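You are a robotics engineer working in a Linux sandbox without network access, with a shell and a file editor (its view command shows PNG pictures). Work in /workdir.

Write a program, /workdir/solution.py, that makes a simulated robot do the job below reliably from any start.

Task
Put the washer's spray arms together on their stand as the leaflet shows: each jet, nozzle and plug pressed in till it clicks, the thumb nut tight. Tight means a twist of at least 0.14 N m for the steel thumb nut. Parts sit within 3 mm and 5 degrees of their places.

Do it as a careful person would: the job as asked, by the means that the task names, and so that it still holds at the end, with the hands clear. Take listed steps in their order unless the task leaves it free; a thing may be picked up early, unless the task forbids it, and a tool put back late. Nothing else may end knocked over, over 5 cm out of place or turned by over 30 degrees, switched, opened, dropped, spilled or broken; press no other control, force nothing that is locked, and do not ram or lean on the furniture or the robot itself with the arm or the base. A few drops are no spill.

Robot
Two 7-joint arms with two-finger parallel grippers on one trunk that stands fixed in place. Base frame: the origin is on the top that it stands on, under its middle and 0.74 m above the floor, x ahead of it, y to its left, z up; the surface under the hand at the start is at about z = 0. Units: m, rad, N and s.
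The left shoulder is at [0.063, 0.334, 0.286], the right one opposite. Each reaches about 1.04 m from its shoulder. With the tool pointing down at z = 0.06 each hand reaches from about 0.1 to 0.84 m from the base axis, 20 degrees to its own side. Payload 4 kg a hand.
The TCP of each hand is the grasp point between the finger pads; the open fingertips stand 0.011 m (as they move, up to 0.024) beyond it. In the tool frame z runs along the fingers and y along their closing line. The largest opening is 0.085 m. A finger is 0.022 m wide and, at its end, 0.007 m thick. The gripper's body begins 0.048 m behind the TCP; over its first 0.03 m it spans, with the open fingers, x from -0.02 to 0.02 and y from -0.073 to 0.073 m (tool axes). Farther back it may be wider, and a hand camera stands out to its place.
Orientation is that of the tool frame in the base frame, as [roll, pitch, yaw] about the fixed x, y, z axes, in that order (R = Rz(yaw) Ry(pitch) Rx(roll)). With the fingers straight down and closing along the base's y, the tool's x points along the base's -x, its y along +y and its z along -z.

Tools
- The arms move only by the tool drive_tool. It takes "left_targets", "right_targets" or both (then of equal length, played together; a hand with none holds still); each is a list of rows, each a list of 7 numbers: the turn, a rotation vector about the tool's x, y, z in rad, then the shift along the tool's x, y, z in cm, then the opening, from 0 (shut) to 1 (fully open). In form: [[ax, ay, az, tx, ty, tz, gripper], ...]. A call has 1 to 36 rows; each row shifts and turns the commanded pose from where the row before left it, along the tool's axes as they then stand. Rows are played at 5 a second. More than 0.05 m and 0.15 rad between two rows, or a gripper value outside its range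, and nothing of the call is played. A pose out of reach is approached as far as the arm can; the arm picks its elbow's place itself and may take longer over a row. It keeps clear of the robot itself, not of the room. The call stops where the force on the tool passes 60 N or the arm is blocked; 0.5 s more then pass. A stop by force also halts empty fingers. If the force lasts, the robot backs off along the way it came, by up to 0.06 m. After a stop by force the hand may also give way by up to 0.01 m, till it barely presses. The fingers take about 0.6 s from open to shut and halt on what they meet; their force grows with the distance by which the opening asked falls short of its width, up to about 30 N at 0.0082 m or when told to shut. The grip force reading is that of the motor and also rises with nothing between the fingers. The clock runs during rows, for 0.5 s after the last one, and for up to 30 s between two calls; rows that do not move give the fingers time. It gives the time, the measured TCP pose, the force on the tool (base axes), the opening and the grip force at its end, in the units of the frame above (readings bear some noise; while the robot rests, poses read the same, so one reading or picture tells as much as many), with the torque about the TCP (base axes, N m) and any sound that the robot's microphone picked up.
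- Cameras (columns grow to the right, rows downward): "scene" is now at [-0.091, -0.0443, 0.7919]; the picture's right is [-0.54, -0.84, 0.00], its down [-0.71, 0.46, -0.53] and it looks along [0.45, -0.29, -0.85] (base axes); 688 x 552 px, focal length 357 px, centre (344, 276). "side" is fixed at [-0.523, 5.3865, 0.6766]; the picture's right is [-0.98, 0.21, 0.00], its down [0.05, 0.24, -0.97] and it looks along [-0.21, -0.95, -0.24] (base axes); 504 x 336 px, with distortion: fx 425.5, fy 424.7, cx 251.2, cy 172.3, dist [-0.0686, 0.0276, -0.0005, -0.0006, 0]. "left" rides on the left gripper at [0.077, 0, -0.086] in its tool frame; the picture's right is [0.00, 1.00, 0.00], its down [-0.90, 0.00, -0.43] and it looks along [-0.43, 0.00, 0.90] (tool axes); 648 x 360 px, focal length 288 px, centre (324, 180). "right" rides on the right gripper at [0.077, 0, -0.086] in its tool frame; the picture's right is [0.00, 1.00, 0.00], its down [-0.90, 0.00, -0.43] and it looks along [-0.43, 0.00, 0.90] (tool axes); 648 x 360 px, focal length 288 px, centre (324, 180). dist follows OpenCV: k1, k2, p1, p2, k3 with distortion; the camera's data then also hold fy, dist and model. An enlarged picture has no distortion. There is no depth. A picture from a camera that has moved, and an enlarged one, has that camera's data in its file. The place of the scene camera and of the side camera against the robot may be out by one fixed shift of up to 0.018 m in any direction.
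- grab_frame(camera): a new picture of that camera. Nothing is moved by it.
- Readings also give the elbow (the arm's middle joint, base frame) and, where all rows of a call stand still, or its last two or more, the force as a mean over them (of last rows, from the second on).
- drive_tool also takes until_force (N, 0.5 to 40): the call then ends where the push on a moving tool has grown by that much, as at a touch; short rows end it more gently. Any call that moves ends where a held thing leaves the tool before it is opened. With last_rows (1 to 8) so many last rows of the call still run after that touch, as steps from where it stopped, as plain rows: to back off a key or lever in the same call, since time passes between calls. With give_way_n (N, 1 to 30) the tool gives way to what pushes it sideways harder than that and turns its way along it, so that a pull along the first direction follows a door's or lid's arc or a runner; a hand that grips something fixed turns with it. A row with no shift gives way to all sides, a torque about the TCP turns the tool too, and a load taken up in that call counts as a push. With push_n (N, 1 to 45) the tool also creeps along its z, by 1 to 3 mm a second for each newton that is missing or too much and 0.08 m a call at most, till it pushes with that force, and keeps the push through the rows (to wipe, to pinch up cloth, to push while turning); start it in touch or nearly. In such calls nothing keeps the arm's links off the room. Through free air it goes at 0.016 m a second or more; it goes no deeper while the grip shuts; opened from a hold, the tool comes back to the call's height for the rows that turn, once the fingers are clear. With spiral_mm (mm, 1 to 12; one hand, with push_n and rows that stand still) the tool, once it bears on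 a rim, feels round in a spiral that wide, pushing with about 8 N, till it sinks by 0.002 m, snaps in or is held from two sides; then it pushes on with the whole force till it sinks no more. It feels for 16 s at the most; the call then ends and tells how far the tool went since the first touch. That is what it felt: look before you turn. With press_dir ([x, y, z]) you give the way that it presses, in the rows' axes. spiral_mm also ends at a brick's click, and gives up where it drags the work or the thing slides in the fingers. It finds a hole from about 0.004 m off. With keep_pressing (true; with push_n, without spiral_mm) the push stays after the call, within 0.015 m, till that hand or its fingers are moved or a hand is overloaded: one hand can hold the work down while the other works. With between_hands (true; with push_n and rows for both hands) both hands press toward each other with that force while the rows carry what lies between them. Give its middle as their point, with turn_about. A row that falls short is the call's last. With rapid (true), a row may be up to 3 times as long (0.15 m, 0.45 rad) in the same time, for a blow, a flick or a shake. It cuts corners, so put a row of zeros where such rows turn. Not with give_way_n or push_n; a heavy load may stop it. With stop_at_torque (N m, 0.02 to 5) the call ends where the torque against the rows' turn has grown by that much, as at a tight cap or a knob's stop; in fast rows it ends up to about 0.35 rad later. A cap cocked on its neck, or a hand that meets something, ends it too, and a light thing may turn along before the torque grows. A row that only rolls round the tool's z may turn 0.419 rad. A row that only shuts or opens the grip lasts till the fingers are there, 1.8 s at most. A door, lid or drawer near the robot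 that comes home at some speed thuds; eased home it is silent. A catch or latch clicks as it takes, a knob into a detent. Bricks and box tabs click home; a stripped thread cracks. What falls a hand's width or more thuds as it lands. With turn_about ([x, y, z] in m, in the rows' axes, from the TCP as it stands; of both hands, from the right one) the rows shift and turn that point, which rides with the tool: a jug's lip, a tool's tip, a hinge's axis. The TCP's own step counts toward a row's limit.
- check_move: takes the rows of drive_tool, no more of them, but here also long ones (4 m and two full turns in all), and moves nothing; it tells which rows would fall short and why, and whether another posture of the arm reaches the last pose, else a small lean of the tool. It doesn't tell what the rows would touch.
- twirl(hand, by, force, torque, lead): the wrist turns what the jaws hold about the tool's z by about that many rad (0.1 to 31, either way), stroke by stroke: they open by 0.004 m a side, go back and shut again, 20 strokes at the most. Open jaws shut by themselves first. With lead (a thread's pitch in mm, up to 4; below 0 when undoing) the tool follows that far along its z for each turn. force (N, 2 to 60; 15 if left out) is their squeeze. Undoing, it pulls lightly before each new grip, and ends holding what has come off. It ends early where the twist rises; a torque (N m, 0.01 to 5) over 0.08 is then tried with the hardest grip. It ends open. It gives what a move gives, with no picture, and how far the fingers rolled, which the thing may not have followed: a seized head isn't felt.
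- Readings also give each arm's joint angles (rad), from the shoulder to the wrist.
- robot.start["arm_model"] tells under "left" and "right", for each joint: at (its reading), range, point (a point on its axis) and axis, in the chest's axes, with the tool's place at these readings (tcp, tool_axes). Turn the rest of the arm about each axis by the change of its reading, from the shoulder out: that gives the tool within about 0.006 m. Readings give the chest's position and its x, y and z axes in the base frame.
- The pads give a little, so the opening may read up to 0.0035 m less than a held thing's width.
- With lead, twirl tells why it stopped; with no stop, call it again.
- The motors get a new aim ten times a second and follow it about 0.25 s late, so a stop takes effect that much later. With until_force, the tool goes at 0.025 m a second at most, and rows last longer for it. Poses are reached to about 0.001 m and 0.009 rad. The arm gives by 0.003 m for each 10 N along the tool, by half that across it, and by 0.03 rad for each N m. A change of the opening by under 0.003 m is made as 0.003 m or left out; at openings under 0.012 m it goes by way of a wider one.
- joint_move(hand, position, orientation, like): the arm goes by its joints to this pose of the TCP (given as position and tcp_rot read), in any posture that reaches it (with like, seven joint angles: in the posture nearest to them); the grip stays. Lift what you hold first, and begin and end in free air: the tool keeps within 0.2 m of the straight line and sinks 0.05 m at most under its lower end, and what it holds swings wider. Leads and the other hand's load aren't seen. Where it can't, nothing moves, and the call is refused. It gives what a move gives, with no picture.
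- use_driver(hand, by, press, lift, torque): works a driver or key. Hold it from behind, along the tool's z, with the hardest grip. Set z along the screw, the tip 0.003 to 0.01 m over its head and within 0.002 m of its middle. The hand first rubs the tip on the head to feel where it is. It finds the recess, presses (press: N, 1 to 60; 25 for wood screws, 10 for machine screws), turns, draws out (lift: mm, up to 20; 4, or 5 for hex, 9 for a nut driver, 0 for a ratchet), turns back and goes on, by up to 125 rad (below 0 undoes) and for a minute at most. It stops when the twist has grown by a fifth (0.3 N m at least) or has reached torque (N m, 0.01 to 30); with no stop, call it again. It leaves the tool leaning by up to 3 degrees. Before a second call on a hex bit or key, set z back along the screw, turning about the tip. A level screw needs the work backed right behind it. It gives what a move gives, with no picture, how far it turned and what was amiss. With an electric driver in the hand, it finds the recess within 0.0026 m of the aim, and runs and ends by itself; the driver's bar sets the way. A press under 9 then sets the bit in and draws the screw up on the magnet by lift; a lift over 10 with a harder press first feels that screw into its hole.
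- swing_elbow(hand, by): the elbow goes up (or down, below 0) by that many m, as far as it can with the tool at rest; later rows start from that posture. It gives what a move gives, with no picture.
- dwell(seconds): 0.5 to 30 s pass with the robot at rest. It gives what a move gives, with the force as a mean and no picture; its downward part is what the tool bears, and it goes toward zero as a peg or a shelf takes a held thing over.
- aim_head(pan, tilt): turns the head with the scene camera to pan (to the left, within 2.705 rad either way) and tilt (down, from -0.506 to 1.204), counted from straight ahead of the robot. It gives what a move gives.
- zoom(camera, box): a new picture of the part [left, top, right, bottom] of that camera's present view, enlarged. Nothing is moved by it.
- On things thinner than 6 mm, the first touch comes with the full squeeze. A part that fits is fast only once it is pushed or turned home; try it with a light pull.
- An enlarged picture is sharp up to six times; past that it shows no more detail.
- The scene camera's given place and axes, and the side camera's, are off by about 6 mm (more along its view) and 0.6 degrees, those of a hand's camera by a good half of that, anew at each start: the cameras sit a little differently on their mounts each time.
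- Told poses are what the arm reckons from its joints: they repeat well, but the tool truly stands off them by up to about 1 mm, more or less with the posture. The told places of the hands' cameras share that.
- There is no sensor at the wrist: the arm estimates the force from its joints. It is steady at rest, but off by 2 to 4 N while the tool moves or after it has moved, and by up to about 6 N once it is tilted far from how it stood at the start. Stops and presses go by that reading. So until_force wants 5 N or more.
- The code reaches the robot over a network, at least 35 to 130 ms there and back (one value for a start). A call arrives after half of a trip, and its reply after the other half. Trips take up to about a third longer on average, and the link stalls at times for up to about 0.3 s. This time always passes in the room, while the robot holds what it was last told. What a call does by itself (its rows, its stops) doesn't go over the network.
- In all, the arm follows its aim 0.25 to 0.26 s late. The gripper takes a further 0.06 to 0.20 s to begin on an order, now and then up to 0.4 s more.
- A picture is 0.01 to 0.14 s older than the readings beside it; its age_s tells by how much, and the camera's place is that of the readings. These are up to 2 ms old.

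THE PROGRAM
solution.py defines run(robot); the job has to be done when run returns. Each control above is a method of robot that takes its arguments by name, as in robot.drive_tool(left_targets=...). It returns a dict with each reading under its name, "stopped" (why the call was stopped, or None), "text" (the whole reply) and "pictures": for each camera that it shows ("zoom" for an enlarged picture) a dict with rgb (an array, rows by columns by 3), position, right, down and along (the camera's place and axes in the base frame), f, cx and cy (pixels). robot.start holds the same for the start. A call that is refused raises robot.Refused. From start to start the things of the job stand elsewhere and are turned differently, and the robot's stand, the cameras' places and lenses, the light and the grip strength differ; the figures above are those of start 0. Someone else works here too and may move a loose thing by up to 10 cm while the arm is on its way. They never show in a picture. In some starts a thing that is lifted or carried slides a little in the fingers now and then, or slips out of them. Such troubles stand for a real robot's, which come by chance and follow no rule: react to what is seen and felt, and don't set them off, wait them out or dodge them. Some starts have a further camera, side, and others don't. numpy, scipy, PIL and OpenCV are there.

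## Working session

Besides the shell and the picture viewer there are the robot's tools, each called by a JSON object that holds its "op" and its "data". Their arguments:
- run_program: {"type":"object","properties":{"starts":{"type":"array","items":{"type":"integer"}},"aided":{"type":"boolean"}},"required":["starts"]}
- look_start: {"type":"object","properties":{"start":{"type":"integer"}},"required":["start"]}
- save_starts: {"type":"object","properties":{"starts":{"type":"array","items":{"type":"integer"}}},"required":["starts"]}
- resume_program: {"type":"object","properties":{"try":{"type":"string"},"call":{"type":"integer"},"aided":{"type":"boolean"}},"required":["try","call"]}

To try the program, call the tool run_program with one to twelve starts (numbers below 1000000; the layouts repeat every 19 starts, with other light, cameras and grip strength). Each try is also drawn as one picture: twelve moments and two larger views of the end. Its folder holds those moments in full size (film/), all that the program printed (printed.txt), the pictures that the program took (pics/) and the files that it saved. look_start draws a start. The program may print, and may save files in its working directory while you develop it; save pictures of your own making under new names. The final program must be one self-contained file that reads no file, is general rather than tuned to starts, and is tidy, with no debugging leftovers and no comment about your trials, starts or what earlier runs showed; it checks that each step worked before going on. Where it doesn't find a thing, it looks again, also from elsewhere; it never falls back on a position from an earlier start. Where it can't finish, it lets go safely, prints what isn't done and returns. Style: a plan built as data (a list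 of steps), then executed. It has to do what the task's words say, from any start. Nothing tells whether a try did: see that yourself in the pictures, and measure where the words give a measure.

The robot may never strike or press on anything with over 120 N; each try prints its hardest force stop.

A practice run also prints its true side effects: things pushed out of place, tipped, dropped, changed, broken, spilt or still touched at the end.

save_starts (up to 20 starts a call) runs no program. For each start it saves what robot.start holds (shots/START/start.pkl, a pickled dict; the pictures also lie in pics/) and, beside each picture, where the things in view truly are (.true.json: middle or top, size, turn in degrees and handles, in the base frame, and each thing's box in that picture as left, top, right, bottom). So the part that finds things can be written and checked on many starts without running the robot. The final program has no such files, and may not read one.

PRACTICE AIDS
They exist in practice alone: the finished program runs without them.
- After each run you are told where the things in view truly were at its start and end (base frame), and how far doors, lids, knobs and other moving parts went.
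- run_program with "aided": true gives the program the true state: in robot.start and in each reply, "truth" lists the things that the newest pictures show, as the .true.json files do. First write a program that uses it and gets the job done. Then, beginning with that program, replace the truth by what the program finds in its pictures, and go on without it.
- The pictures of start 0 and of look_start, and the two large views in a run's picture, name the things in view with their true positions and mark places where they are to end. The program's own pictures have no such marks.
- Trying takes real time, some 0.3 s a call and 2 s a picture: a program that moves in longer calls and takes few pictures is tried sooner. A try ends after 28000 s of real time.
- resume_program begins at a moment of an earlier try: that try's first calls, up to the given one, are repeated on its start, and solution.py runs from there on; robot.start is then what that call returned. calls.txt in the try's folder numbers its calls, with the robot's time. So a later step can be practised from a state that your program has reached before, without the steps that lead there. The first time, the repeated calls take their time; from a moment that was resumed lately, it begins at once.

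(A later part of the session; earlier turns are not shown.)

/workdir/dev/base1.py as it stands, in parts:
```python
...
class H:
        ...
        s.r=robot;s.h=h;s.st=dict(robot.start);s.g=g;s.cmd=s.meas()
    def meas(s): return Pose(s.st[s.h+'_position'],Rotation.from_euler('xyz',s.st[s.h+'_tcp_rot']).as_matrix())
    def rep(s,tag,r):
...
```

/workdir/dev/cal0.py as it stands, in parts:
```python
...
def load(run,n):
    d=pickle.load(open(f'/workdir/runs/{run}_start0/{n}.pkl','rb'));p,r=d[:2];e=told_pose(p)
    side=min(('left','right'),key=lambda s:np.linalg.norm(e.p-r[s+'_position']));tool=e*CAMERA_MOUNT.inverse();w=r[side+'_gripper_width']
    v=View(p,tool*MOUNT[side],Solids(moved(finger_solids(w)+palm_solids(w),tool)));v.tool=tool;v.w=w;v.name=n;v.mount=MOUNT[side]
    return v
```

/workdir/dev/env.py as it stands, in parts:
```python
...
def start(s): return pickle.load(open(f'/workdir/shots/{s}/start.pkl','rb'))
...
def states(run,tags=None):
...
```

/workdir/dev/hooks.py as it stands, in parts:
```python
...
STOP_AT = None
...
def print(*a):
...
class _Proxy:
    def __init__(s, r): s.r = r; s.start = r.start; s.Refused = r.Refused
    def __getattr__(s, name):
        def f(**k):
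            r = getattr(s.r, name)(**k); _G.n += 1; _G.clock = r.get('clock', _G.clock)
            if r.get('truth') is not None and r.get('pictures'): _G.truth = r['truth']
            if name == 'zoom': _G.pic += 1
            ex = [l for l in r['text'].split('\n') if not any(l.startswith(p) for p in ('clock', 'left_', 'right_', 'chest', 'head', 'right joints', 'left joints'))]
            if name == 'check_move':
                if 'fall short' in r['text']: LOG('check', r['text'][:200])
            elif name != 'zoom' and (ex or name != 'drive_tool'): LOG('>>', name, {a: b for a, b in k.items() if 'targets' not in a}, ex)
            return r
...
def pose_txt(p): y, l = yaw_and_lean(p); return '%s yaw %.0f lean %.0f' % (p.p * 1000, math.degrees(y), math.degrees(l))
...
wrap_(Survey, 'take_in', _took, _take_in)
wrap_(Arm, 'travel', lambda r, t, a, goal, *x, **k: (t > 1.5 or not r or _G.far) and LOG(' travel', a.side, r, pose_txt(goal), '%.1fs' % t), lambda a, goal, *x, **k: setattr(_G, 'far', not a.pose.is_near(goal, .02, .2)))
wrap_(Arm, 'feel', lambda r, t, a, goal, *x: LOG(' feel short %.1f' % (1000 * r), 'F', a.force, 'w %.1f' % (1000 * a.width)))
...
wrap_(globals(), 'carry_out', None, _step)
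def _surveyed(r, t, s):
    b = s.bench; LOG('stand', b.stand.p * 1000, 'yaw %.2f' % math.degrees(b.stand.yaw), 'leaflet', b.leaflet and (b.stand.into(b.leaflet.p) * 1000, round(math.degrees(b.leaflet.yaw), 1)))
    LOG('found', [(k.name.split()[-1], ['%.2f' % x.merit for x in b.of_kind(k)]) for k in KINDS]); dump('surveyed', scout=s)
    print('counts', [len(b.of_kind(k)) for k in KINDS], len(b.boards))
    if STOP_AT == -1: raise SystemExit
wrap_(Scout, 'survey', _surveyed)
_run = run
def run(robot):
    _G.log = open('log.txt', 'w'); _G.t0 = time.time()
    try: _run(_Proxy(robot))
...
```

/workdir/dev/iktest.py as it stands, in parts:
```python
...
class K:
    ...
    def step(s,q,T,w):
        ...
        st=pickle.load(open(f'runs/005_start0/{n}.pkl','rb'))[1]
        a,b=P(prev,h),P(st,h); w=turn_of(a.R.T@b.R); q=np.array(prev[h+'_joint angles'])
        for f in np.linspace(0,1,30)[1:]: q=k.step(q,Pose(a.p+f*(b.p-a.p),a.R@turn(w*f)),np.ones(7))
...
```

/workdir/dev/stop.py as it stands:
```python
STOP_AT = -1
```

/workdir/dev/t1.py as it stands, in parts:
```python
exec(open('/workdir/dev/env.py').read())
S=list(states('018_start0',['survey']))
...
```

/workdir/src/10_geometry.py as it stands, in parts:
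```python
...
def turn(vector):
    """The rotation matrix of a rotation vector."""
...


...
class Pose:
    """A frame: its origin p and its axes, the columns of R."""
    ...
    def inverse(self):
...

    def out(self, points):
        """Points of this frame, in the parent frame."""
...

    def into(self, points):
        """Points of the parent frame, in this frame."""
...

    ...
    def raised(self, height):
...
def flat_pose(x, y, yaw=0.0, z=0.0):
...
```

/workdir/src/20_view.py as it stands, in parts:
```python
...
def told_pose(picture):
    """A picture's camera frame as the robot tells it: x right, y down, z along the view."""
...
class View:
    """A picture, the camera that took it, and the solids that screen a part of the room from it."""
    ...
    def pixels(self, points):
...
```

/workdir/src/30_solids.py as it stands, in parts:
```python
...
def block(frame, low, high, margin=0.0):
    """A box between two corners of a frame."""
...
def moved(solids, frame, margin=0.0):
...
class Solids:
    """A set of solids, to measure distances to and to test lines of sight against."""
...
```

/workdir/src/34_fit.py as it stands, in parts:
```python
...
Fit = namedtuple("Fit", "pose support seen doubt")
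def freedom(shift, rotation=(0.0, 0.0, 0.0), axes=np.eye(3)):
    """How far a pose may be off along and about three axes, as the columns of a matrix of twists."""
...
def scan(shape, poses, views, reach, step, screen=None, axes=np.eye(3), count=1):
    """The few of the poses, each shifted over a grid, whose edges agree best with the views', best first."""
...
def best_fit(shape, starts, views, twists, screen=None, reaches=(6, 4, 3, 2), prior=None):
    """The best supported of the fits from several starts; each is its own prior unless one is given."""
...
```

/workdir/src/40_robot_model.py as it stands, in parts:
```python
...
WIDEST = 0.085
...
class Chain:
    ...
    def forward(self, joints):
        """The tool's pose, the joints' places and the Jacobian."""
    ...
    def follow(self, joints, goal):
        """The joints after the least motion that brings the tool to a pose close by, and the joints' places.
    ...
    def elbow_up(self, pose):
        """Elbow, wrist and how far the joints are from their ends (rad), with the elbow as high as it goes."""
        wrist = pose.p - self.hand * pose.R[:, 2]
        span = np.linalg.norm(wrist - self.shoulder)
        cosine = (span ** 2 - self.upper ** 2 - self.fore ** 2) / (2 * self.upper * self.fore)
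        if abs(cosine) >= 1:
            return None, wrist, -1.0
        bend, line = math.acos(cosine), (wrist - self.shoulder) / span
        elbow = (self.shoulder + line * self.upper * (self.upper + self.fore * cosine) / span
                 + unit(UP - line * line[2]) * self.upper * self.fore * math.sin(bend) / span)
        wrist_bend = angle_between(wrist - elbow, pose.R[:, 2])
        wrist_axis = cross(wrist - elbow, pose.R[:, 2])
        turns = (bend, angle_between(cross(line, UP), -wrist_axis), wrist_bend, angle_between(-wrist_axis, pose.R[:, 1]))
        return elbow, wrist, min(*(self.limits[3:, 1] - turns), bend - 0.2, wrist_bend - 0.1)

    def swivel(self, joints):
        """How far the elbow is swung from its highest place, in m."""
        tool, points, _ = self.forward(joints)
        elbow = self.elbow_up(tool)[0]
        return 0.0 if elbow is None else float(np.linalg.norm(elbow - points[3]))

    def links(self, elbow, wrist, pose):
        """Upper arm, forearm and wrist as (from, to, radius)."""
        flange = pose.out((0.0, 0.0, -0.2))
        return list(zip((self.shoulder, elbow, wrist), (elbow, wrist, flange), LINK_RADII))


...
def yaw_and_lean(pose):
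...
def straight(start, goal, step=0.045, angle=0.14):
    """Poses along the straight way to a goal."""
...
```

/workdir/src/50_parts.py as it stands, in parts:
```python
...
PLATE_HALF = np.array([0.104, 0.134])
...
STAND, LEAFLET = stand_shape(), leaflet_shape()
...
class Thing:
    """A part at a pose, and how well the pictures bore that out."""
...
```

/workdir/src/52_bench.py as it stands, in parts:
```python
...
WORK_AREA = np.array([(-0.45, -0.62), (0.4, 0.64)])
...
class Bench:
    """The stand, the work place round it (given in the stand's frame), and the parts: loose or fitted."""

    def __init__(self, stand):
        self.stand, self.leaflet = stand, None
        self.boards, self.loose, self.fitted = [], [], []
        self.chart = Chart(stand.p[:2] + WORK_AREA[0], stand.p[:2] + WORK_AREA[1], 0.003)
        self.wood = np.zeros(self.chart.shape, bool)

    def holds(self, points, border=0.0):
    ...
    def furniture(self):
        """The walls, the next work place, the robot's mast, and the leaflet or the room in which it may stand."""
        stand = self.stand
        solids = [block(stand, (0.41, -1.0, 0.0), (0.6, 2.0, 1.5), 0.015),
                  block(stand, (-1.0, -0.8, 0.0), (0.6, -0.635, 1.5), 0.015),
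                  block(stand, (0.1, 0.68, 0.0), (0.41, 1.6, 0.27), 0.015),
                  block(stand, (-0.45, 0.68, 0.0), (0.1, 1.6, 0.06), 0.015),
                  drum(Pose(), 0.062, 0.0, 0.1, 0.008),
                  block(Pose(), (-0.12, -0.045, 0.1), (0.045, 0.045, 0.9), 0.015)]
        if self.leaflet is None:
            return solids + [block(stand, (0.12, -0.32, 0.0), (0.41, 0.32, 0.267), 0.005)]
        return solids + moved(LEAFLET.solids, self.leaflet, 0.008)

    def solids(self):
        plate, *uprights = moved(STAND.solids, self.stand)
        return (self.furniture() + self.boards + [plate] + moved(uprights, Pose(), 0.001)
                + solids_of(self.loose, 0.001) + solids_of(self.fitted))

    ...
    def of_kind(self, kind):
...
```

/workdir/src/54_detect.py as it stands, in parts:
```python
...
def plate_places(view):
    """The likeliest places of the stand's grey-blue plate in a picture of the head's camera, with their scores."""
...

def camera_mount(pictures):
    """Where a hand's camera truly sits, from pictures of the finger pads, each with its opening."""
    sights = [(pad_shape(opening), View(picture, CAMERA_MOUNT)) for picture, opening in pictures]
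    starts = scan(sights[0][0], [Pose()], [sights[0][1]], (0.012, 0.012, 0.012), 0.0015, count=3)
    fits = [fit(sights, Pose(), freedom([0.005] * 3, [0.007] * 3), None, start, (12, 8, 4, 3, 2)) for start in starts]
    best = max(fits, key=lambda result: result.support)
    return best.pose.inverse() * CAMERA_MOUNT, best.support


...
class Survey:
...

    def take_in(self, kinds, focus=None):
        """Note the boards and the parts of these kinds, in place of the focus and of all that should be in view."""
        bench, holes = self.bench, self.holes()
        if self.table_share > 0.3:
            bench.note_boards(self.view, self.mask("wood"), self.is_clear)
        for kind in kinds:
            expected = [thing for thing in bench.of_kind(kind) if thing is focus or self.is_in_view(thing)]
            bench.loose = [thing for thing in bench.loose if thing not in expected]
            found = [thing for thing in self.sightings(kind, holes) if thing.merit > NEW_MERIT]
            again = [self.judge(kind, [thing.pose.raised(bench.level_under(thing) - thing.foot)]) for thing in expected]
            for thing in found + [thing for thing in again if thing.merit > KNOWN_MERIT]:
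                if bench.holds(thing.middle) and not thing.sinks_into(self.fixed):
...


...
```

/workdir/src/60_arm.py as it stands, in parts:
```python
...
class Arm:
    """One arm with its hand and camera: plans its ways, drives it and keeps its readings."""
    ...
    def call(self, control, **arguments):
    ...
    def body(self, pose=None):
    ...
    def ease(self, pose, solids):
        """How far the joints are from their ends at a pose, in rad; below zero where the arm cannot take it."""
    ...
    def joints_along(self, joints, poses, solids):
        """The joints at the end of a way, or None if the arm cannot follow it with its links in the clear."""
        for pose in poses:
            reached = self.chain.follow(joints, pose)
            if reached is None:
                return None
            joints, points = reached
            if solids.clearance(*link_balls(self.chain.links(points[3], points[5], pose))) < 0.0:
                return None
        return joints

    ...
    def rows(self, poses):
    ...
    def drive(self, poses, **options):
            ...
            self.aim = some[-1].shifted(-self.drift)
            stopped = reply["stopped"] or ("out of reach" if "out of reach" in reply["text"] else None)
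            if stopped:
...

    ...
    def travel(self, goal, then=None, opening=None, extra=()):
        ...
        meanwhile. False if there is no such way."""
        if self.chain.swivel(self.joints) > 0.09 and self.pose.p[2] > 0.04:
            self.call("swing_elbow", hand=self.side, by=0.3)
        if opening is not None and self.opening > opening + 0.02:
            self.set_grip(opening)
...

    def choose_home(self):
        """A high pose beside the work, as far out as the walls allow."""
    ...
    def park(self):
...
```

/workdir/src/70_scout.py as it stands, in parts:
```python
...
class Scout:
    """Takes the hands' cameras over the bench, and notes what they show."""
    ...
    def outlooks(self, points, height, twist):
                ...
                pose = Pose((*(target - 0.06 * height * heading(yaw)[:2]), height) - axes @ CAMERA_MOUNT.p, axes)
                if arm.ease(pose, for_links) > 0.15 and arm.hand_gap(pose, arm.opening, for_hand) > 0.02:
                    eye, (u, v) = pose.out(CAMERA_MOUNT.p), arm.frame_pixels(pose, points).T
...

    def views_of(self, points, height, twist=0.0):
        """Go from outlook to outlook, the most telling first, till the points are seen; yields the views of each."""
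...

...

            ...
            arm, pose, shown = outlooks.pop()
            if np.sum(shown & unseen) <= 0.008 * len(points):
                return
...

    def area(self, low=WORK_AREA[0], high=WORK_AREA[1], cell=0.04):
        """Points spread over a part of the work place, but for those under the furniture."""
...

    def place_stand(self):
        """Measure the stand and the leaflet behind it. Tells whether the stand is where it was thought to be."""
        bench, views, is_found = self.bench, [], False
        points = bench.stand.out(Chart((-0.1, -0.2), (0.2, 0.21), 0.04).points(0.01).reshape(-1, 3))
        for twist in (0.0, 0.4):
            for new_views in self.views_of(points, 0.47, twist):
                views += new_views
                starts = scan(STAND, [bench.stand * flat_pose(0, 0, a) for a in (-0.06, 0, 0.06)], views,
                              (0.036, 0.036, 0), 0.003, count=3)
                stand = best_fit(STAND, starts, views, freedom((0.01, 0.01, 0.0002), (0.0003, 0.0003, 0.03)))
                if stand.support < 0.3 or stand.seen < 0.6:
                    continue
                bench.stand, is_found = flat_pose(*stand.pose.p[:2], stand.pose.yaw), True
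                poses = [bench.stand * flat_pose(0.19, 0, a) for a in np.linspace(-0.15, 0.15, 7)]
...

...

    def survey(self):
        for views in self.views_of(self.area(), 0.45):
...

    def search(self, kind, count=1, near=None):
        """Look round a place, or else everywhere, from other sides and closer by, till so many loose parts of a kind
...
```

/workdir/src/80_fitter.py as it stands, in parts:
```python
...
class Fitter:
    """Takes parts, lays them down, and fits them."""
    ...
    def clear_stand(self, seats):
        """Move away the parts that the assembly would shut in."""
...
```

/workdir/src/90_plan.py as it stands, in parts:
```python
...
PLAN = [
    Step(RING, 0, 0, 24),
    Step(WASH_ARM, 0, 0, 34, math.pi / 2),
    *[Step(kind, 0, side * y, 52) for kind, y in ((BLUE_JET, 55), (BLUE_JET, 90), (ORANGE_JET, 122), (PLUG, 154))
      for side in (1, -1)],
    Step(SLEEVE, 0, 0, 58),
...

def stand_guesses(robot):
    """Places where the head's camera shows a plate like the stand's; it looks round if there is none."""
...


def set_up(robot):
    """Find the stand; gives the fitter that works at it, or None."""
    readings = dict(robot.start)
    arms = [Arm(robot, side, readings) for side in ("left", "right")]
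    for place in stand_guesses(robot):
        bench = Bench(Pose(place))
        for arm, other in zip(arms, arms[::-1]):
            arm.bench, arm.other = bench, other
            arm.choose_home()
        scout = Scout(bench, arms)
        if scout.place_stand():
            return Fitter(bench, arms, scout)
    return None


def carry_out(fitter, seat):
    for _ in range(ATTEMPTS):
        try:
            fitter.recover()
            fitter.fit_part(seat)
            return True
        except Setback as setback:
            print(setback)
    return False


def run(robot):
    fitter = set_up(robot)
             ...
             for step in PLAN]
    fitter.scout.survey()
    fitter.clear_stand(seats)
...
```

View /workdir/pics/m.png

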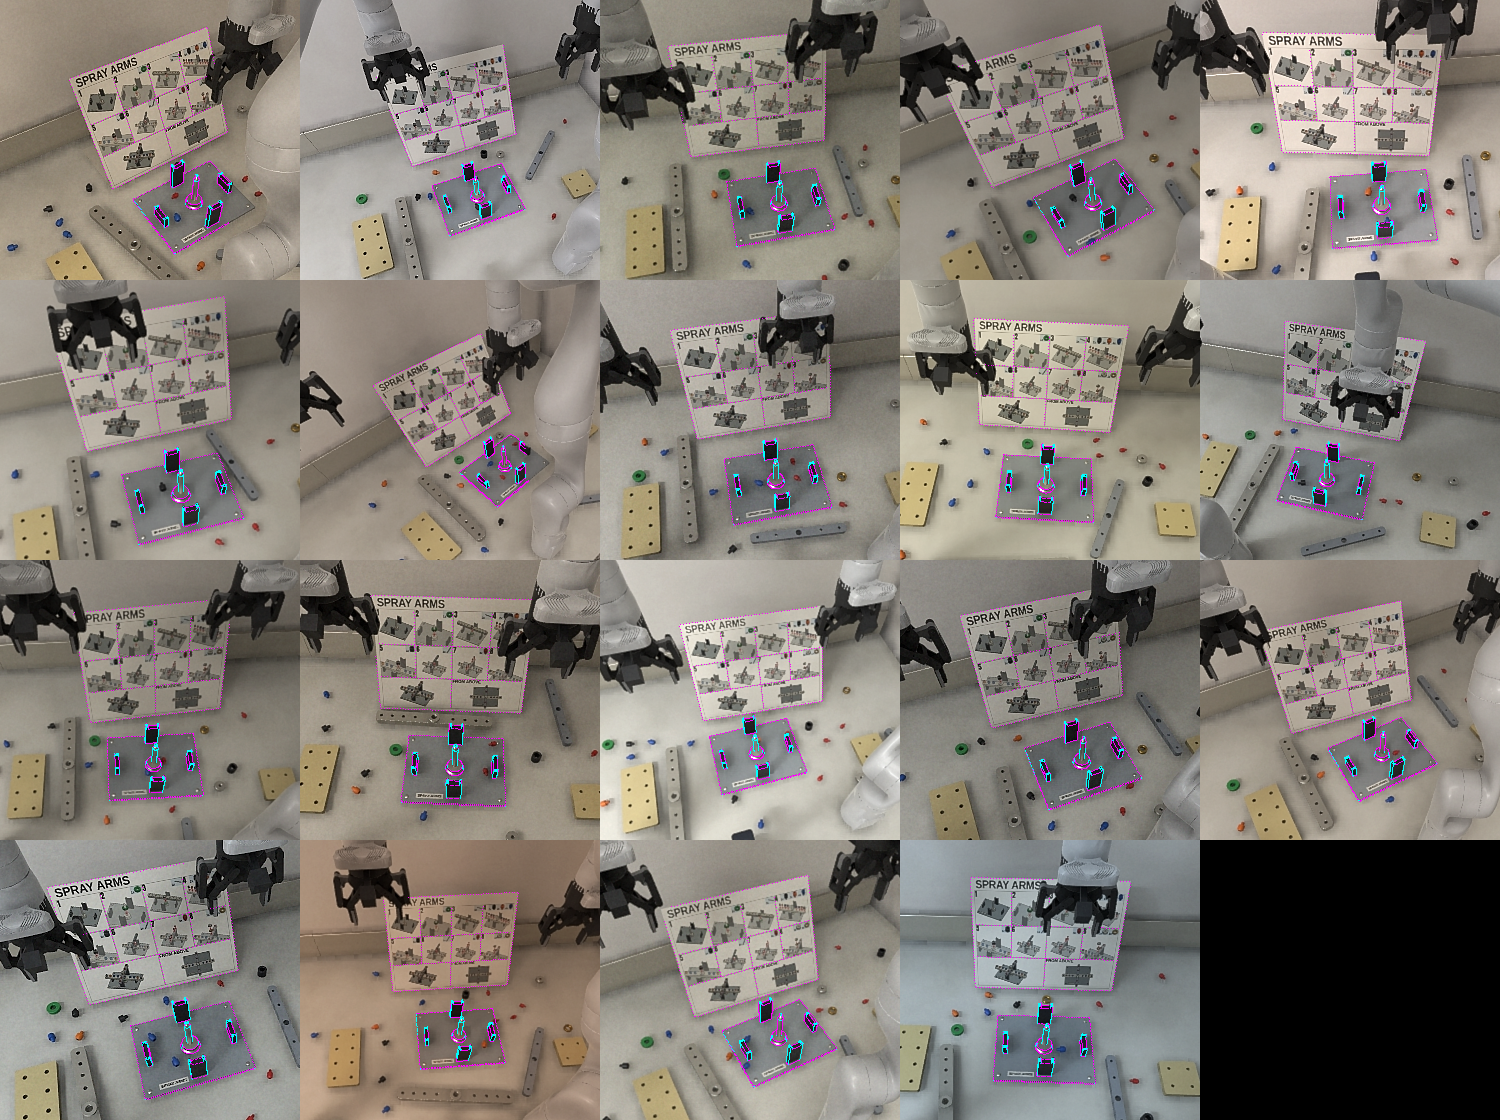

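```bash
cd /workdir; python3 - <<'E'
def sub(p,a,b):
    s=open(p).read();assert a in s,(p,a);open(p,'w').write(s.replace(a,b))
def between(p,a,b,new):
    s=open(p).read();i=s.index(a);j=s.index(b,i) if b else len(s);open(p,'w').write(s[:i]+new+s[j:])
sub('src/54_detect.py','def camera_mount(','''def find_bench(view):
    """The bench round the stand and the leaflet that a view of the head's camera shows, or None."""
    for _, place in plate_places(view):
        starts = scan(STAND, [flat_pose(*place[:2], a) for a in (-0.06, 0, 0.06)], [view], (0.03, 0.03, 0), 0.003, count=3)
        stand = best_fit(STAND, starts, [view], freedom((0.01, 0.01, 0.006), (0.008, 0.008, 0.02)), reaches=(4, 3, 2))
        poses = [stand.pose * flat_pose(0.19, 0, a) for a in np.linspace(-0.2, 0.2, 9)]
        starts = scan(LEAFLET, poses, [view], (0.08, 0.12, 0), 0.005, count=5)
        leaflet = best_fit(LEAFLET, starts, [view], freedom((0.01, 0.01, 0.002), (0.005, 0.01, 0.04)), reaches=(4, 3, 2))
        if min(stand.support, leaflet.support) > 0.45 and min(stand.seen, leaflet.seen) > 0.4:
            behind = stand.pose.inverse() * leaflet.pose
            return Bench(flat_pose(*stand.pose.p[:2], stand.pose.yaw), flat_pose(*behind.p[:2], behind.yaw))
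    return None


def camera_mount(''')
sub('src/52_bench.py','''    def __init__(self, stand):
        self.stand, self.leaflet = stand, None''','''    def __init__(self, stand, leaflet):
        self.stand, self.leaflet = stand, leaflet''')
sub('src/52_bench.py','"""The stand, the work place round it (given in the stand\'s frame), and the parts: loose or fitted."""','"""The stand; the leaflet and the work place, given in the stand\'s frame; and the parts, loose or fitted."""')
between('src/52_bench.py','        if self.leaflet is None','\n    def solids','        return solids + moved(LEAFLET.solids, stand * self.leaflet, 0.009)\n')
sub('src/52_bench.py',", and the leaflet or the room in which it may stand."," and the leaflet.")
between('src/70_scout.py','    def place_stand','    def take_in','''    def place_stand(self):
        """Measure the stand with a hand's camera. Tells whether that worked."""
        bench = self.bench
        for twist in (0.0, 0.4):
            for views in self.views_of(self.area(-PLATE_HALF, PLATE_HALF), 0.43, twist):
                starts = scan(STAND, [bench.stand], views, (0.036, 0.036, 0), 0.003, count=3)
                stand = best_fit(STAND, starts, views, freedom((0.01, 0.01, 0.0002), (0.0003, 0.0003, 0.03)))
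                if stand.support > 0.3 and stand.seen > 0.6:
                    bench.stand = flat_pose(*stand.pose.p[:2], stand.pose.yaw)
                    return True
        return False

''')
between('src/70_scout.py','    def survey','    def search','''    def survey(self, wanted):
        """Look over the work place; its rim only if parts are still missing."""
        for low, high in ((WORK_AREA[0] + 0.09, WORK_AREA[1] - 0.11), WORK_AREA):
            for views in self.views_of(self.area(low, high), 0.45, least=0.025):
                self.take_in(views)
            if all(len(self.bench.of_kind(kind)) >= wanted.count(kind) for kind in wanted):
                return

''')
sub('src/70_scout.py','def views_of(self, points, height, twist=0.0):','def views_of(self, points, height, twist=0.0, least=0.008):')
sub('src/70_scout.py','<= 0.008 * len(points)','<= least * len(points)')
sub('src/70_scout.py','arm.ease(pose, for_links) > 0.15','arm.ease(pose, for_links) > 0.3')
sub('src/40_robot_model.py','''        return elbow, wrist, min(*(self.limits[3:, 1] - turns), bend - 0.2, wrist_bend - 0.1)
''','''        return elbow, wrist, min(*(self.limits[3:, 1] - turns), bend - 0.2, wrist_bend - 0.1, self.outreach(wrist))

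    def outreach(self, wrist):
        """A measure of how far the wrist is from being over or behind the shoulder; below zero where it is."""
        x, y, _ = wrist - self.shoulder
        return min(5 * (math.hypot(x, y) - 0.14), 2.2 - abs(math.atan2(y, x)))
''')
between('src/40_robot_model.py','    def swivel','    def links','''    def droop(self, joints):
        """How far the elbow is under its highest place."""
        tool, points, _ = self.forward(joints)
        elbow = self.elbow_up(tool)[0]
        return 0.0 if elbow is None else float(elbow[2] - points[3, 2])

''')
sub('src/60_arm.py','''        if self.chain.swivel(self.joints) > 0.09 and self.pose.p[2] > 0.04:
            self.call("swing_elbow", hand=self.side, by=0.3)
''','''        if self.chain.droop(self.joints) > 0.02 and self.pose.p[2] > 0.04:
            self.call("swing_elbow", hand=self.side, by=self.chain.droop(self.joints))
''')
sub('src/60_arm.py','''            joints, points = reached
            if solids''','''            joints, points = reached
            if self.chain.outreach(points[5]) < min(0.0, before):
                return None
            if solids''')
sub('src/60_arm.py','''        for pose in poses:
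            reached = self.chain.follow''','''        before = self.chain.outreach(self.chain.forward(joints)[1][5]) - 0.01
        for pose in poses:
            reached = self.chain.follow''')
between('src/90_plan.py','def stand_guesses','def carry_out','''def set_up(robot):
    """Find the stand, by looking round if need be; gives the fitter that works at it, or None."""
    readings = dict(robot.start)
    arms = [Arm(robot, side, readings) for side in ("left", "right")]
    picture = robot.start["pictures"]["scene"]
    for pan in (None, 0.0, -0.6, 0.6):
        if pan is not None:
            robot.aim_head(pan=pan, tilt=0.95)
            picture = robot.grab_frame(camera="scene")["pictures"]["scene"]
        screen = Solids([solid for arm in arms for solid in arm.body() + [arm.foot]])
        bench = find_bench(View(picture, told_pose(picture), screen))
        if bench is None:
            continue
        for arm, other in zip(arms, arms[::-1]):
            arm.bench, arm.other = bench, other
            arm.choose_home()
        scout = Scout(bench, arms)
        if scout.place_stand():
            return Fitter(bench, arms, scout)
    return None


''')
sub('src/90_plan.py','fitter.scout.survey()','fitter.scout.survey([step.kind for step in PLAN])')
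sub('dev/hooks.py',"b.leaflet and (b.stand.into(b.leaflet.p) * 1000, round(math.degrees(b.leaflet.yaw), 1))","b.leaflet.p * 1000")
sub('dev/hooks.py',"def _surveyed(r, t, s):","def _surveyed(r, t, s, wanted):")
sub('dev/hooks.py',"pose_txt(goal), '%.1fs' % t)","pose_txt(goal), '%.1fs' % t, 'droop %.0f' % (1000 * a.chain.droop(a.joints)))")
sub('dev/hooks.py',"    if STOP_AT == -1: raise SystemExit","""    if STOP_AT == -1:
        for a in s.arms: a.park()
        p = a.robot.start['pictures']['scene']; px = View(p, told_pose(p)).pixels((b.stand * b.leaflet).out(LEAFLET.creases[:, 0]))
        a.robot.zoom(camera='scene', box=[float(x) for x in (*np.maximum(px.min(0) - 5, 0), *(px.max(0) + 5))])
        raise SystemExit""")
E
dev/build.sh dev/hooks.py dev/stop.py
```

```text
(no output)
```

{"op": "run_program", "data": {"starts": [0,8], "aided": true}}

```text
start 0: the program ran to its end; ended at 188 s after 73 calls; force stops 0; side effects: none; picture: runs/019_start0/film.png
truly, at the start (base frame, m): bearing ring middle [0.367, 0.009, 0.005], turned -168.0 degrees; wide wash arm middle [0.34, -0.239, 0.012], turned 12.0 degrees; spacer sleeve middle [0.504, -0.488, 0.011], turned 62.0 degrees; narrow rinse arm middle [0.13, -0.498, 0.008], turned 141.0 degrees; brass bush middle [0.397, -0.88, 0.004], turned -20.0 degrees; steel thumb nut middle [0.605, -0.815, 0.008], turned 159.0 degrees; red rinse nozzle middle [0.3, -0.622, 0.007], turned -102.0 degrees; red rinse nozzle middle [0.419, -0.417, 0.013], turned 101.0 degrees; red rinse nozzle middle [0.364, -0.627, 0.007], turned -66.0 degrees; red rinse nozzle middle [0.202, -0.824, 0.007], turned 100.0 degrees; blue wash jet middle [0.469, -0.112, 0.009], turned -151.0 degrees; blue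 wash jet middle [0.355, -0.381, 0.015], turned -18.0 degrees; blue wash jet middle [0.511, 0.023, 0.009], turned -102.0 degrees; blue wash jet middle [0.517, -0.112, 0.009], turned -55.0 degrees; orange wash jet middle [0.158, -0.127, 0.009], turned -36.0 degrees; orange wash jet middle [0.202, -0.346, 0.009], turned 114.0 degrees
truly, at the end (base frame, m): bearing ring middle [0.367, 0.009, 0.005], turned -168.0 degrees; wide wash arm middle [0.34, -0.239, 0.012], turned 12.0 degrees; spacer sleeve middle [0.504, -0.488, 0.011], turned 62.0 degrees; narrow rinse arm middle [0.13, -0.498, 0.008], turned 141.0 degrees; steel thumb nut middle [0.605, -0.815, 0.008], turned 159.0 degrees; red rinse nozzle middle [0.3, -0.622, 0.007], turned -102.0 degrees; red rinse nozzle middle [0.419, -0.417, 0.013], turned 101.0 degrees; red rinse nozzle middle [0.364, -0.627, 0.007], turned -66.0 degrees; blue wash jet middle [0.469, -0.112, 0.009], turned -151.0 degrees; blue wash jet middle [0.355, -0.381, 0.015], turned -18.0 degrees; blue wash jet middle [0.511, 0.023, 0.009], turned -102.0 degrees; blue wash jet middle [0.517, -0.112, 0.009], turned -55.0 degrees; orange wash jet middle [0.158, -0.127, 0.009], turned -36.0 degrees; orange wash jet middle [0.202, -0.346, 0.009], turned 114.0 degrees; black end plug middle [0.575, -0.102, 0.009], turned 74.0 degrees; black end plug middle [0.583, -0.233, 0.009], turned -23.0 degrees
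#70 counts [1, 1, 1, 1, 1, 1, 2, 2, 4, 4] 2

start 8: the program ran to its end; ended at 95 s after 46 calls; force stops 0; side effects: none; picture: runs/019_start8/film.png
truly, at the start (base frame, m): bearing ring middle [0.524, 0.063, 0.005], turned 32.0 degrees; wide wash arm middle [0.127, 0.101, 0.012], turned 96.0 degrees; spacer sleeve middle [0.405, -0.294, 0.011], turned 136.0 degrees; narrow rinse arm middle [0.286, -0.173, 0.008], turned 70.0 degrees; brass bush middle [0.301, -0.497, 0.004], turned -7.0 degrees; steel thumb nut middle [0.484, -0.288, 0.008], turned 12.0 degrees; red rinse nozzle middle [0.517, -0.235, 0.007], turned -78.0 degrees; red rinse nozzle middle [0.464, -0.346, 0.007], turned 36.0 degrees; red rinse nozzle middle [0.491, -0.161, 0.007], turned -99.0 degrees; red rinse nozzle middle [0.551, -0.154, 0.007], turned -60.0 degrees; blue wash jet middle [0.368, 0.218, 0.009], turned -2.0 degrees; blue wash jet middle [0.238, 0.48, 0.009], turned -53.0 degrees; blue wash jet middle [0.485, 0.187, 0.009], turned 41.0 degrees; blue wash jet middle [0.305, 0.259, 0.009], turned -20.0 degrees; orange wash jet middle [0.588, 0.405, 0.009], turned -122.0 degrees; orange wash jet middle [0.148, 0.361, 0.009], turned 27.0 degrees
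truly, at the end (base frame, m): bearing ring middle [0.524, 0.063, 0.005], turned 32.0 degrees; wide wash arm middle [0.127, 0.101, 0.012], turned 96.0 degrees; spacer sleeve middle [0.405, -0.294, 0.011], turned 136.0 degrees; narrow rinse arm middle [0.286, -0.173, 0.008], turned 70.0 degrees; brass bush middle [0.301, -0.497, 0.004], turned -7.0 degrees; steel thumb nut middle [0.484, -0.288, 0.008], turned 12.0 degrees; red rinse nozzle middle [0.517, -0.235, 0.007], turned -78.0 degrees; red rinse nozzle middle [0.464, -0.346, 0.007], turned 36.0 degrees; red rinse nozzle middle [0.491, -0.161, 0.007], turned -99.0 degrees; red rinse nozzle middle [0.551, -0.154, 0.007], turned -60.0 degrees; blue wash jet middle [0.368, 0.218, 0.009], turned -2.0 degrees; blue wash jet middle [0.238, 0.48, 0.009], turned -53.0 degrees; blue wash jet middle [0.485, 0.187, 0.009], turned 41.0 degrees; blue wash jet middle [0.305, 0.259, 0.009], turned -20.0 degrees; orange wash jet middle [0.588, 0.405, 0.009], turned -122.0 degrees; orange wash jet middle [0.148, 0.361, 0.009], turned 27.0 degrees
#42 counts [1, 1, 1, 1, 1, 1, 2, 2, 4, 4] 2
```

```bash
cd /workdir; grep -h "travel\|>>\|END" runs/019_start*/log.txt | cut -c1-120 | head -50
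cat > dev/mock.py <<'E'
"""Planner test: kinematic mock robot, perfect perception. usage: mock.py run-name..."""
exec(open('/workdir/dev/env.py').read())
import os,builtins
class Mock:
    class Refused(Exception): pass
    def __init__(s,arms):
        s.arms={a.side:a for a in arms};s.q={a.side:a.joints for a in arms};s.cmd={a.side:a.aim for a in arms};s.w={a.side:a.width for a in arms};s.block={a.side:0 for a in arms};s.clock=0;s.start={};s.snap=False
    def lift(s,side,q,pose,n=2):
        c=s.arms[side].chain
        for _ in range(n):
            t,p,J=c.forward(q);null=np.linalg.svd(J)[2][-1];e=c.elbow_up(t)[0]
            if e is None: break
            d=[np.linalg.norm(c.forward(q+k*null)[1][3]-e) for k in(0,.04,-.04)];k=(0,.04,-.04)[int(np.argmin(d))]
            r=c.follow(q+k*null,pose) if k else None
            if r is None: break
            q=r[0]
        return q
    def play(s,side,rows):
        q,p=s.q[side],s.cmd[side]
        for r in rows:
            g=p*Pose(np.array(r[3:6])/100,turn(r[:3]))
            for m in straight(p,g):
                x=s.arms[side].chain.follow(q,m)
                if x is None: return None,None
                q=s.lift(side,x[0],m)
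            p=g
        return q,p
    def reply(s,text=''):
        r=dict(stopped=None,text=text,clock=s.clock)
        for k in s.q: r.update({k+'_position':s.cmd[k].p,k+'_tcp_rot':Rotation.from_matrix(s.cmd[k].R).as_euler('xyz'),k+'_joint angles':s.q[k],k+'_gripper_width':s.w[k]})
        return r
    def drive_tool(s,left_targets=None,right_targets=None,**k):
        side='left' if left_targets else 'right';rows=left_targets or right_targets
        for r in rows: assert np.linalg.norm(r[:3])<=.15 and np.linalg.norm(r[3:6])<=5,r
        q,p=s.play(side,rows);s.clock+=.2*len(rows)+.6
        if q is None: return s.reply('out of reach')
        s.q[side],s.cmd[side]=q,p;s.w[side]=max(rows[-1][6]*WIDEST,s.block[side])
        if rows[-1][6]*WIDEST>s.block[side]: s.block[side]=0
        return s.reply('heard: snap' if s.snap else '')
    def check_move(s,left_targets=None,right_targets=None):
        return s.reply('fall short' if s.play('left' if left_targets else 'right',left_targets or right_targets)[0] is None else '')
    def swing_elbow(s,hand,by): s.q[hand]=s.lift(hand,s.q[hand],s.cmd[hand],40);return s.reply()
    def twirl(s,**k): r=s.reply('tight');r['stopped']='tight';return r
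exec(open('/workdir/dev/mockpatch.py').read())
for name in sys.argv[1:]:
    scout=next(states(name,['surveyed']))['scout'];arms=scout.arms;M=Mock(arms);scout=Scout(scout.bench,arms)
    for a in arms: a.robot=M;a.drift=np.zeros(3);a.clicks=0
    f=Fitter(scout.bench,arms,scout);T0=time.time();N=dict(stage=0,setback=0);print('==',name)
    assemble(f)
    print('==',name,'fitted',len(f.bench.fitted),N,'clock %.0f cpu %.0f'%(M.clock,time.time()-T0),flush=True)
E
cat > dev/mockpatch.py <<'E'
VERBOSE=os.environ.get('V')
def pose_txt(p): y,l=yaw_and_lean(p);return 'yaw %.0f lean %.0f'%(math.degrees(y),math.degrees(l))
class _V: screen=None
Arm.look=lambda s,box:_V()
def _ti(s,views,focus=None):
    if focus: s.bench.loose[s.bench.loose.index(focus)]=Thing(focus.kind,focus.pose)
Scout.take_in=_ti
measure_hold=lambda arm,view:Fit(arm.held.pose,1,1,None)
measure_seat=lambda b,v,seat:Fit(seat.pose,1,1,None)
def measure_seated(b,v,seat,most):
    h=0 if seat.kind.form!='peg' or M.snap else f.placed.pose.p[2]-seat.pose.p[2];M.snap=seat.kind.form=='peg' and not M.snap;return Fit(seat.pose.raised(h),1,1,None),h
_g=Fitter.grip
def _grip(s,m):
    M.block[m.arm.side]=m.grasp.width
    if VERBOSE: print('  grip',m.thing.kind.name,m.arm.side,s.bench.stand.into(m.thing.middle)[:2],pose_txt(m.pose),m.grasp.style,'cost %.2f'%m.cost,'t %.0f'%(time.time()-T0))
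    return _g(s,m)
Fitter.grip=_grip
_l=Fitter.lay_down
def _ld(s,*a):
    _l(s,*a);N['stage']+=1
    if VERBOSE: print('    laid at',s.bench.stand.into(s.bench.loose[-1].middle)[:2],'t %.0f'%(time.time()-T0))
Fitter.lay_down=_ld
_u=Fitter.line_up
def _lu(s,arm,seat):
    m=_u(s,arm,seat)
    if VERBOSE: print('    seat',s.bench.stand.into(seat.pose.p)[:2],pose_txt(m.pose),'cost %.2f'%m.cost,'depth %.1f'%(1000*(seat.kind.stem-((m.pose*arm.held.pose).p-seat.pose.p)[2])))
    return m
Fitter.line_up=_lu
_a=Fitter.approach
def _ap(s,m,*a):
    r=_a(s,m,*a)
    if not r: print('    no route',m.arm.side,m.hover.p,pose_txt(m.hover),'from',m.arm.pose.p,pose_txt(m.arm.pose),m.arm.joints)
    return r
Fitter.approach=_ap
E
python3 - <<'E'
exec(open('/workdir/dev/ed.py').read()) if False else None
open('/workdir/dev/ed.py','w').write('''def sub(p,a,b):
    s=open(p).read();assert a in s,(p,a);open(p,'w').write(s.replace(a,b))
def between(p,a,b,new):
    s=open(p).read();i=s.index(a);j=s.index(b,i) if b else len(s);open(p,'w').write(s[:i]+new+s[j:])
''')
exec(open('/workdir/dev/ed.py').read())
between('src/90_plan.py','def run(',None,'''def assemble(fitter):
    seats = [Thing(step.kind, fitter.bench.stand * flat_pose(step.x / 1000, step.y / 1000, step.yaw, step.z / 1000))
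             for step in PLAN]
    fitter.clear_stand(seats)
    for seat in seats:
        if not carry_out(fitter, seat):
            break
    for arm in fitter.arms:
        arm.park()
    missing = [seat.kind.name for seat in seats if seat not in fitter.bench.fitted]
    print("Not done: " + ", ".join(missing) if missing else "The spray arms are put together.")


def run(robot):
    fitter = set_up(robot)
    if fitter is None:
        print("Not done: the stand was not found.")
        return
    fitter.scout.survey([step.kind for step in PLAN])
    assemble(fitter)
''')
E
export OPENBLAS_NUM_THREADS=1; V=1 timeout 550 python3 dev/mock.py 019_start0 2>&1 | cut -c1-170
```

```text
#2 9s  travel left True [140.6 613.7 390. ] yaw 74 lean 0 0.3s droop 1
#4 11s  travel right True [ 435.4 -597.2  326.6] yaw 180 lean 15 0.1s droop 11
#12 17s  travel right True [ 328.3 -500.   346.6] yaw 180 lean 15 0.1s droop 2
#16 32s  travel right True [ 421.7 -500.   346.6] yaw -0 lean 15 0.3s droop 0
#20 47s  travel right True [375.  -78.3 346.6] yaw 90 lean 15 0.1s droop -0
#24 63s  travel right True [ 203.3 -625.   346.6] yaw 180 lean 15 0.7s droop 1
#28 72s  travel right True [ 375.  -796.7  346.6] yaw -90 lean 15 0.1s droop 2
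#32 80s  travel right True [ 375.  -171.7  346.6] yaw -90 lean 15 0.1s droop 3
#36 94s  travel right True [ 319.7 -194.7  346.6] yaw -45 lean 15 0.1s droop 0
#40 108s  travel right True [ 194.7 -694.7  346.6] yaw -45 lean 15 0.1s droop 4
#44 117s  travel right True [ 444.7 -819.7  346.6] yaw -45 lean 15 0.1s droop 39
#47 124s >> swing_elbow {'hand': 'right', 'by': 0.03936570209469148} []
#49 130s  travel right True [305.3 -55.3 346.6] yaw 135 lean 15 0.2s droop 16
#54 146s  travel right True [  78.3 -625.   346.6] yaw 180 lean 15 0.7s droop 157
#57 151s >> swing_elbow {'hand': 'right', 'by': 0.15692415219128386} []
#59 157s  travel right True [ 546.7 -125.   346.6] yaw -0 lean 15 0.3s droop 40
#62 166s >> swing_elbow {'hand': 'right', 'by': 0.04037571947455465} []
#64 170s  travel right True [ 546.7 -750.   346.6] yaw -0 lean 15 0.1s droop 16
#68 180s  travel right True [250.   46.7 346.6] yaw 90 lean 15 0.2s droop -0
#72 187s  travel right True [ 137.3 -614.9  390. ] yaw -74 lean 0 0.3s droop 1
#73 187s END real 245 cpu 95
#2 8s  travel right True [ 304.4 -486.2  390. ] yaw -32 lean 0 0.3s droop 0
#4 9s  travel left True [435.4 119.4 326.6] yaw 180 lean 15 0.1s droop 13
#12 15s  travel left True [328.3 125.  346.6] yaw 180 lean 15 0.1s droop 6
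#16 31s  travel left True [421.7 125.  346.6] yaw -0 lean 15 0.3s droop 0
#20 44s  travel left True [ 250.  -296.7  346.6] yaw -90 lean 15 0.1s droop 20
#23 50s >> swing_elbow {'hand': 'left', 'by': 0.020060596801928177} []
#25 54s  travel left True [ 203.3 -125.   346.6] yaw 180 lean 15 0.1s droop 31
#28 62s >> swing_elbow {'hand': 'left', 'by': 0.03136705839449161} []
#30 70s  travel left True [375.  296.7 346.6] yaw 90 lean 15 0.5s droop -0
#34 82s  travel left True [136.7 614.6 390. ] yaw 74 lean 0 0.1s droop 6
#36 84s  travel right True [ 375.  -421.7  346.6] yaw -90 lean 15 0.1s droop 25
#43 93s >> swing_elbow {'hand': 'right', 'by': 0.02475393669471815} []
#45 95s  travel right True [ 304.4 -486.2  390. ] yaw -32 lean 0 0.1s droop 68
#46 95s END real 132 cpu 49
== 019_start0
  grip blue jet right [-0.025  0.071] yaw 73 lean -17 None cost 1.17 t 7
the fingers did not close on the blue jet
  grip blue jet right [-0.025  0.071] yaw 73 lean 0 None cost 1.24 t 13
the fingers did not close on the blue jet
  grip blue jet right [-0.025  0.071] yaw -107 lean 17 None cost 1.17 t 20
the fingers did not close on the blue jet
  grip blue jet right [-0.025  0.071] yaw -107 lean 0 None cost 1.24 t 28
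the fingers did not close on the blue jet
  grip blue jet right [-0.025  0.071] yaw -107 lean -17 None cost 1.64 t 36
the fingers did not close on the blue jet
  grip blue jet right [-0.025  0.071] yaw -17 lean 0 None cost 1.63 t 44
the fingers did not close on the blue jet
  grip red nozzle right [-0.013 -0.173] yaw -67 lean 0 None cost 0.00 t 50
the fingers did not close on the red nozzle
  grip red nozzle right [-0.013 -0.173] yaw -67 lean -17 None cost 0.24 t 56
the fingers did not close on the red nozzle
  grip red nozzle right [-0.074 -0.167] yaw -102 lean -17 None cost 0.24 t 62
the fingers did not close on the red nozzle
  grip red nozzle right [-0.074 -0.167] yaw -102 lean 0 None cost 0.30 t 67
the fingers did not close on the red nozzle
  grip red nozzle right [-0.074 -0.167] yaw 78 lean 17 None cost 0.24 t 74
the fingers did not close on the red nozzle
  grip red nozzle right [-0.074 -0.167] yaw 78 lean 0 None cost 0.30 t 81
the fingers did not close on the red nozzle
  grip bearing ring right [-0.008  0.458] yaw 75 lean -29 (-0.5,) cost 0.83 t 85
the fingers did not close on the bearing ring
  grip bearing ring right [-0.008  0.458] yaw 90 lean -29 (-0.5,) cost 0.84 t 88
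the fingers did not close on the bearing ring
  grip bearing ring right [-0.008  0.458] yaw 105 lean -29 (-0.5,) cost 0.84 t 91
the fingers did not close on the bearing ring
  grip bearing ring right [-0.008  0.458] yaw 120 lean -29 (-0.5,) cost 0.84 t 94
the fingers did not close on the bearing ring
  grip bearing ring right [-0.008  0.458] yaw 135 lean -29 (-0.5,) cost 0.85 t 97
the fingers did not close on the bearing ring
Not done: bearing ring, wash arm, blue jet, blue jet, blue jet, blue jet, orange jet, orange jet, black end plug, black end plug, spacer sleeve, rinse arm, red nozzle, re
== 019_start0 fitted 0 {'stage': 0, 'setback': 0} clock 142 cpu 98
```

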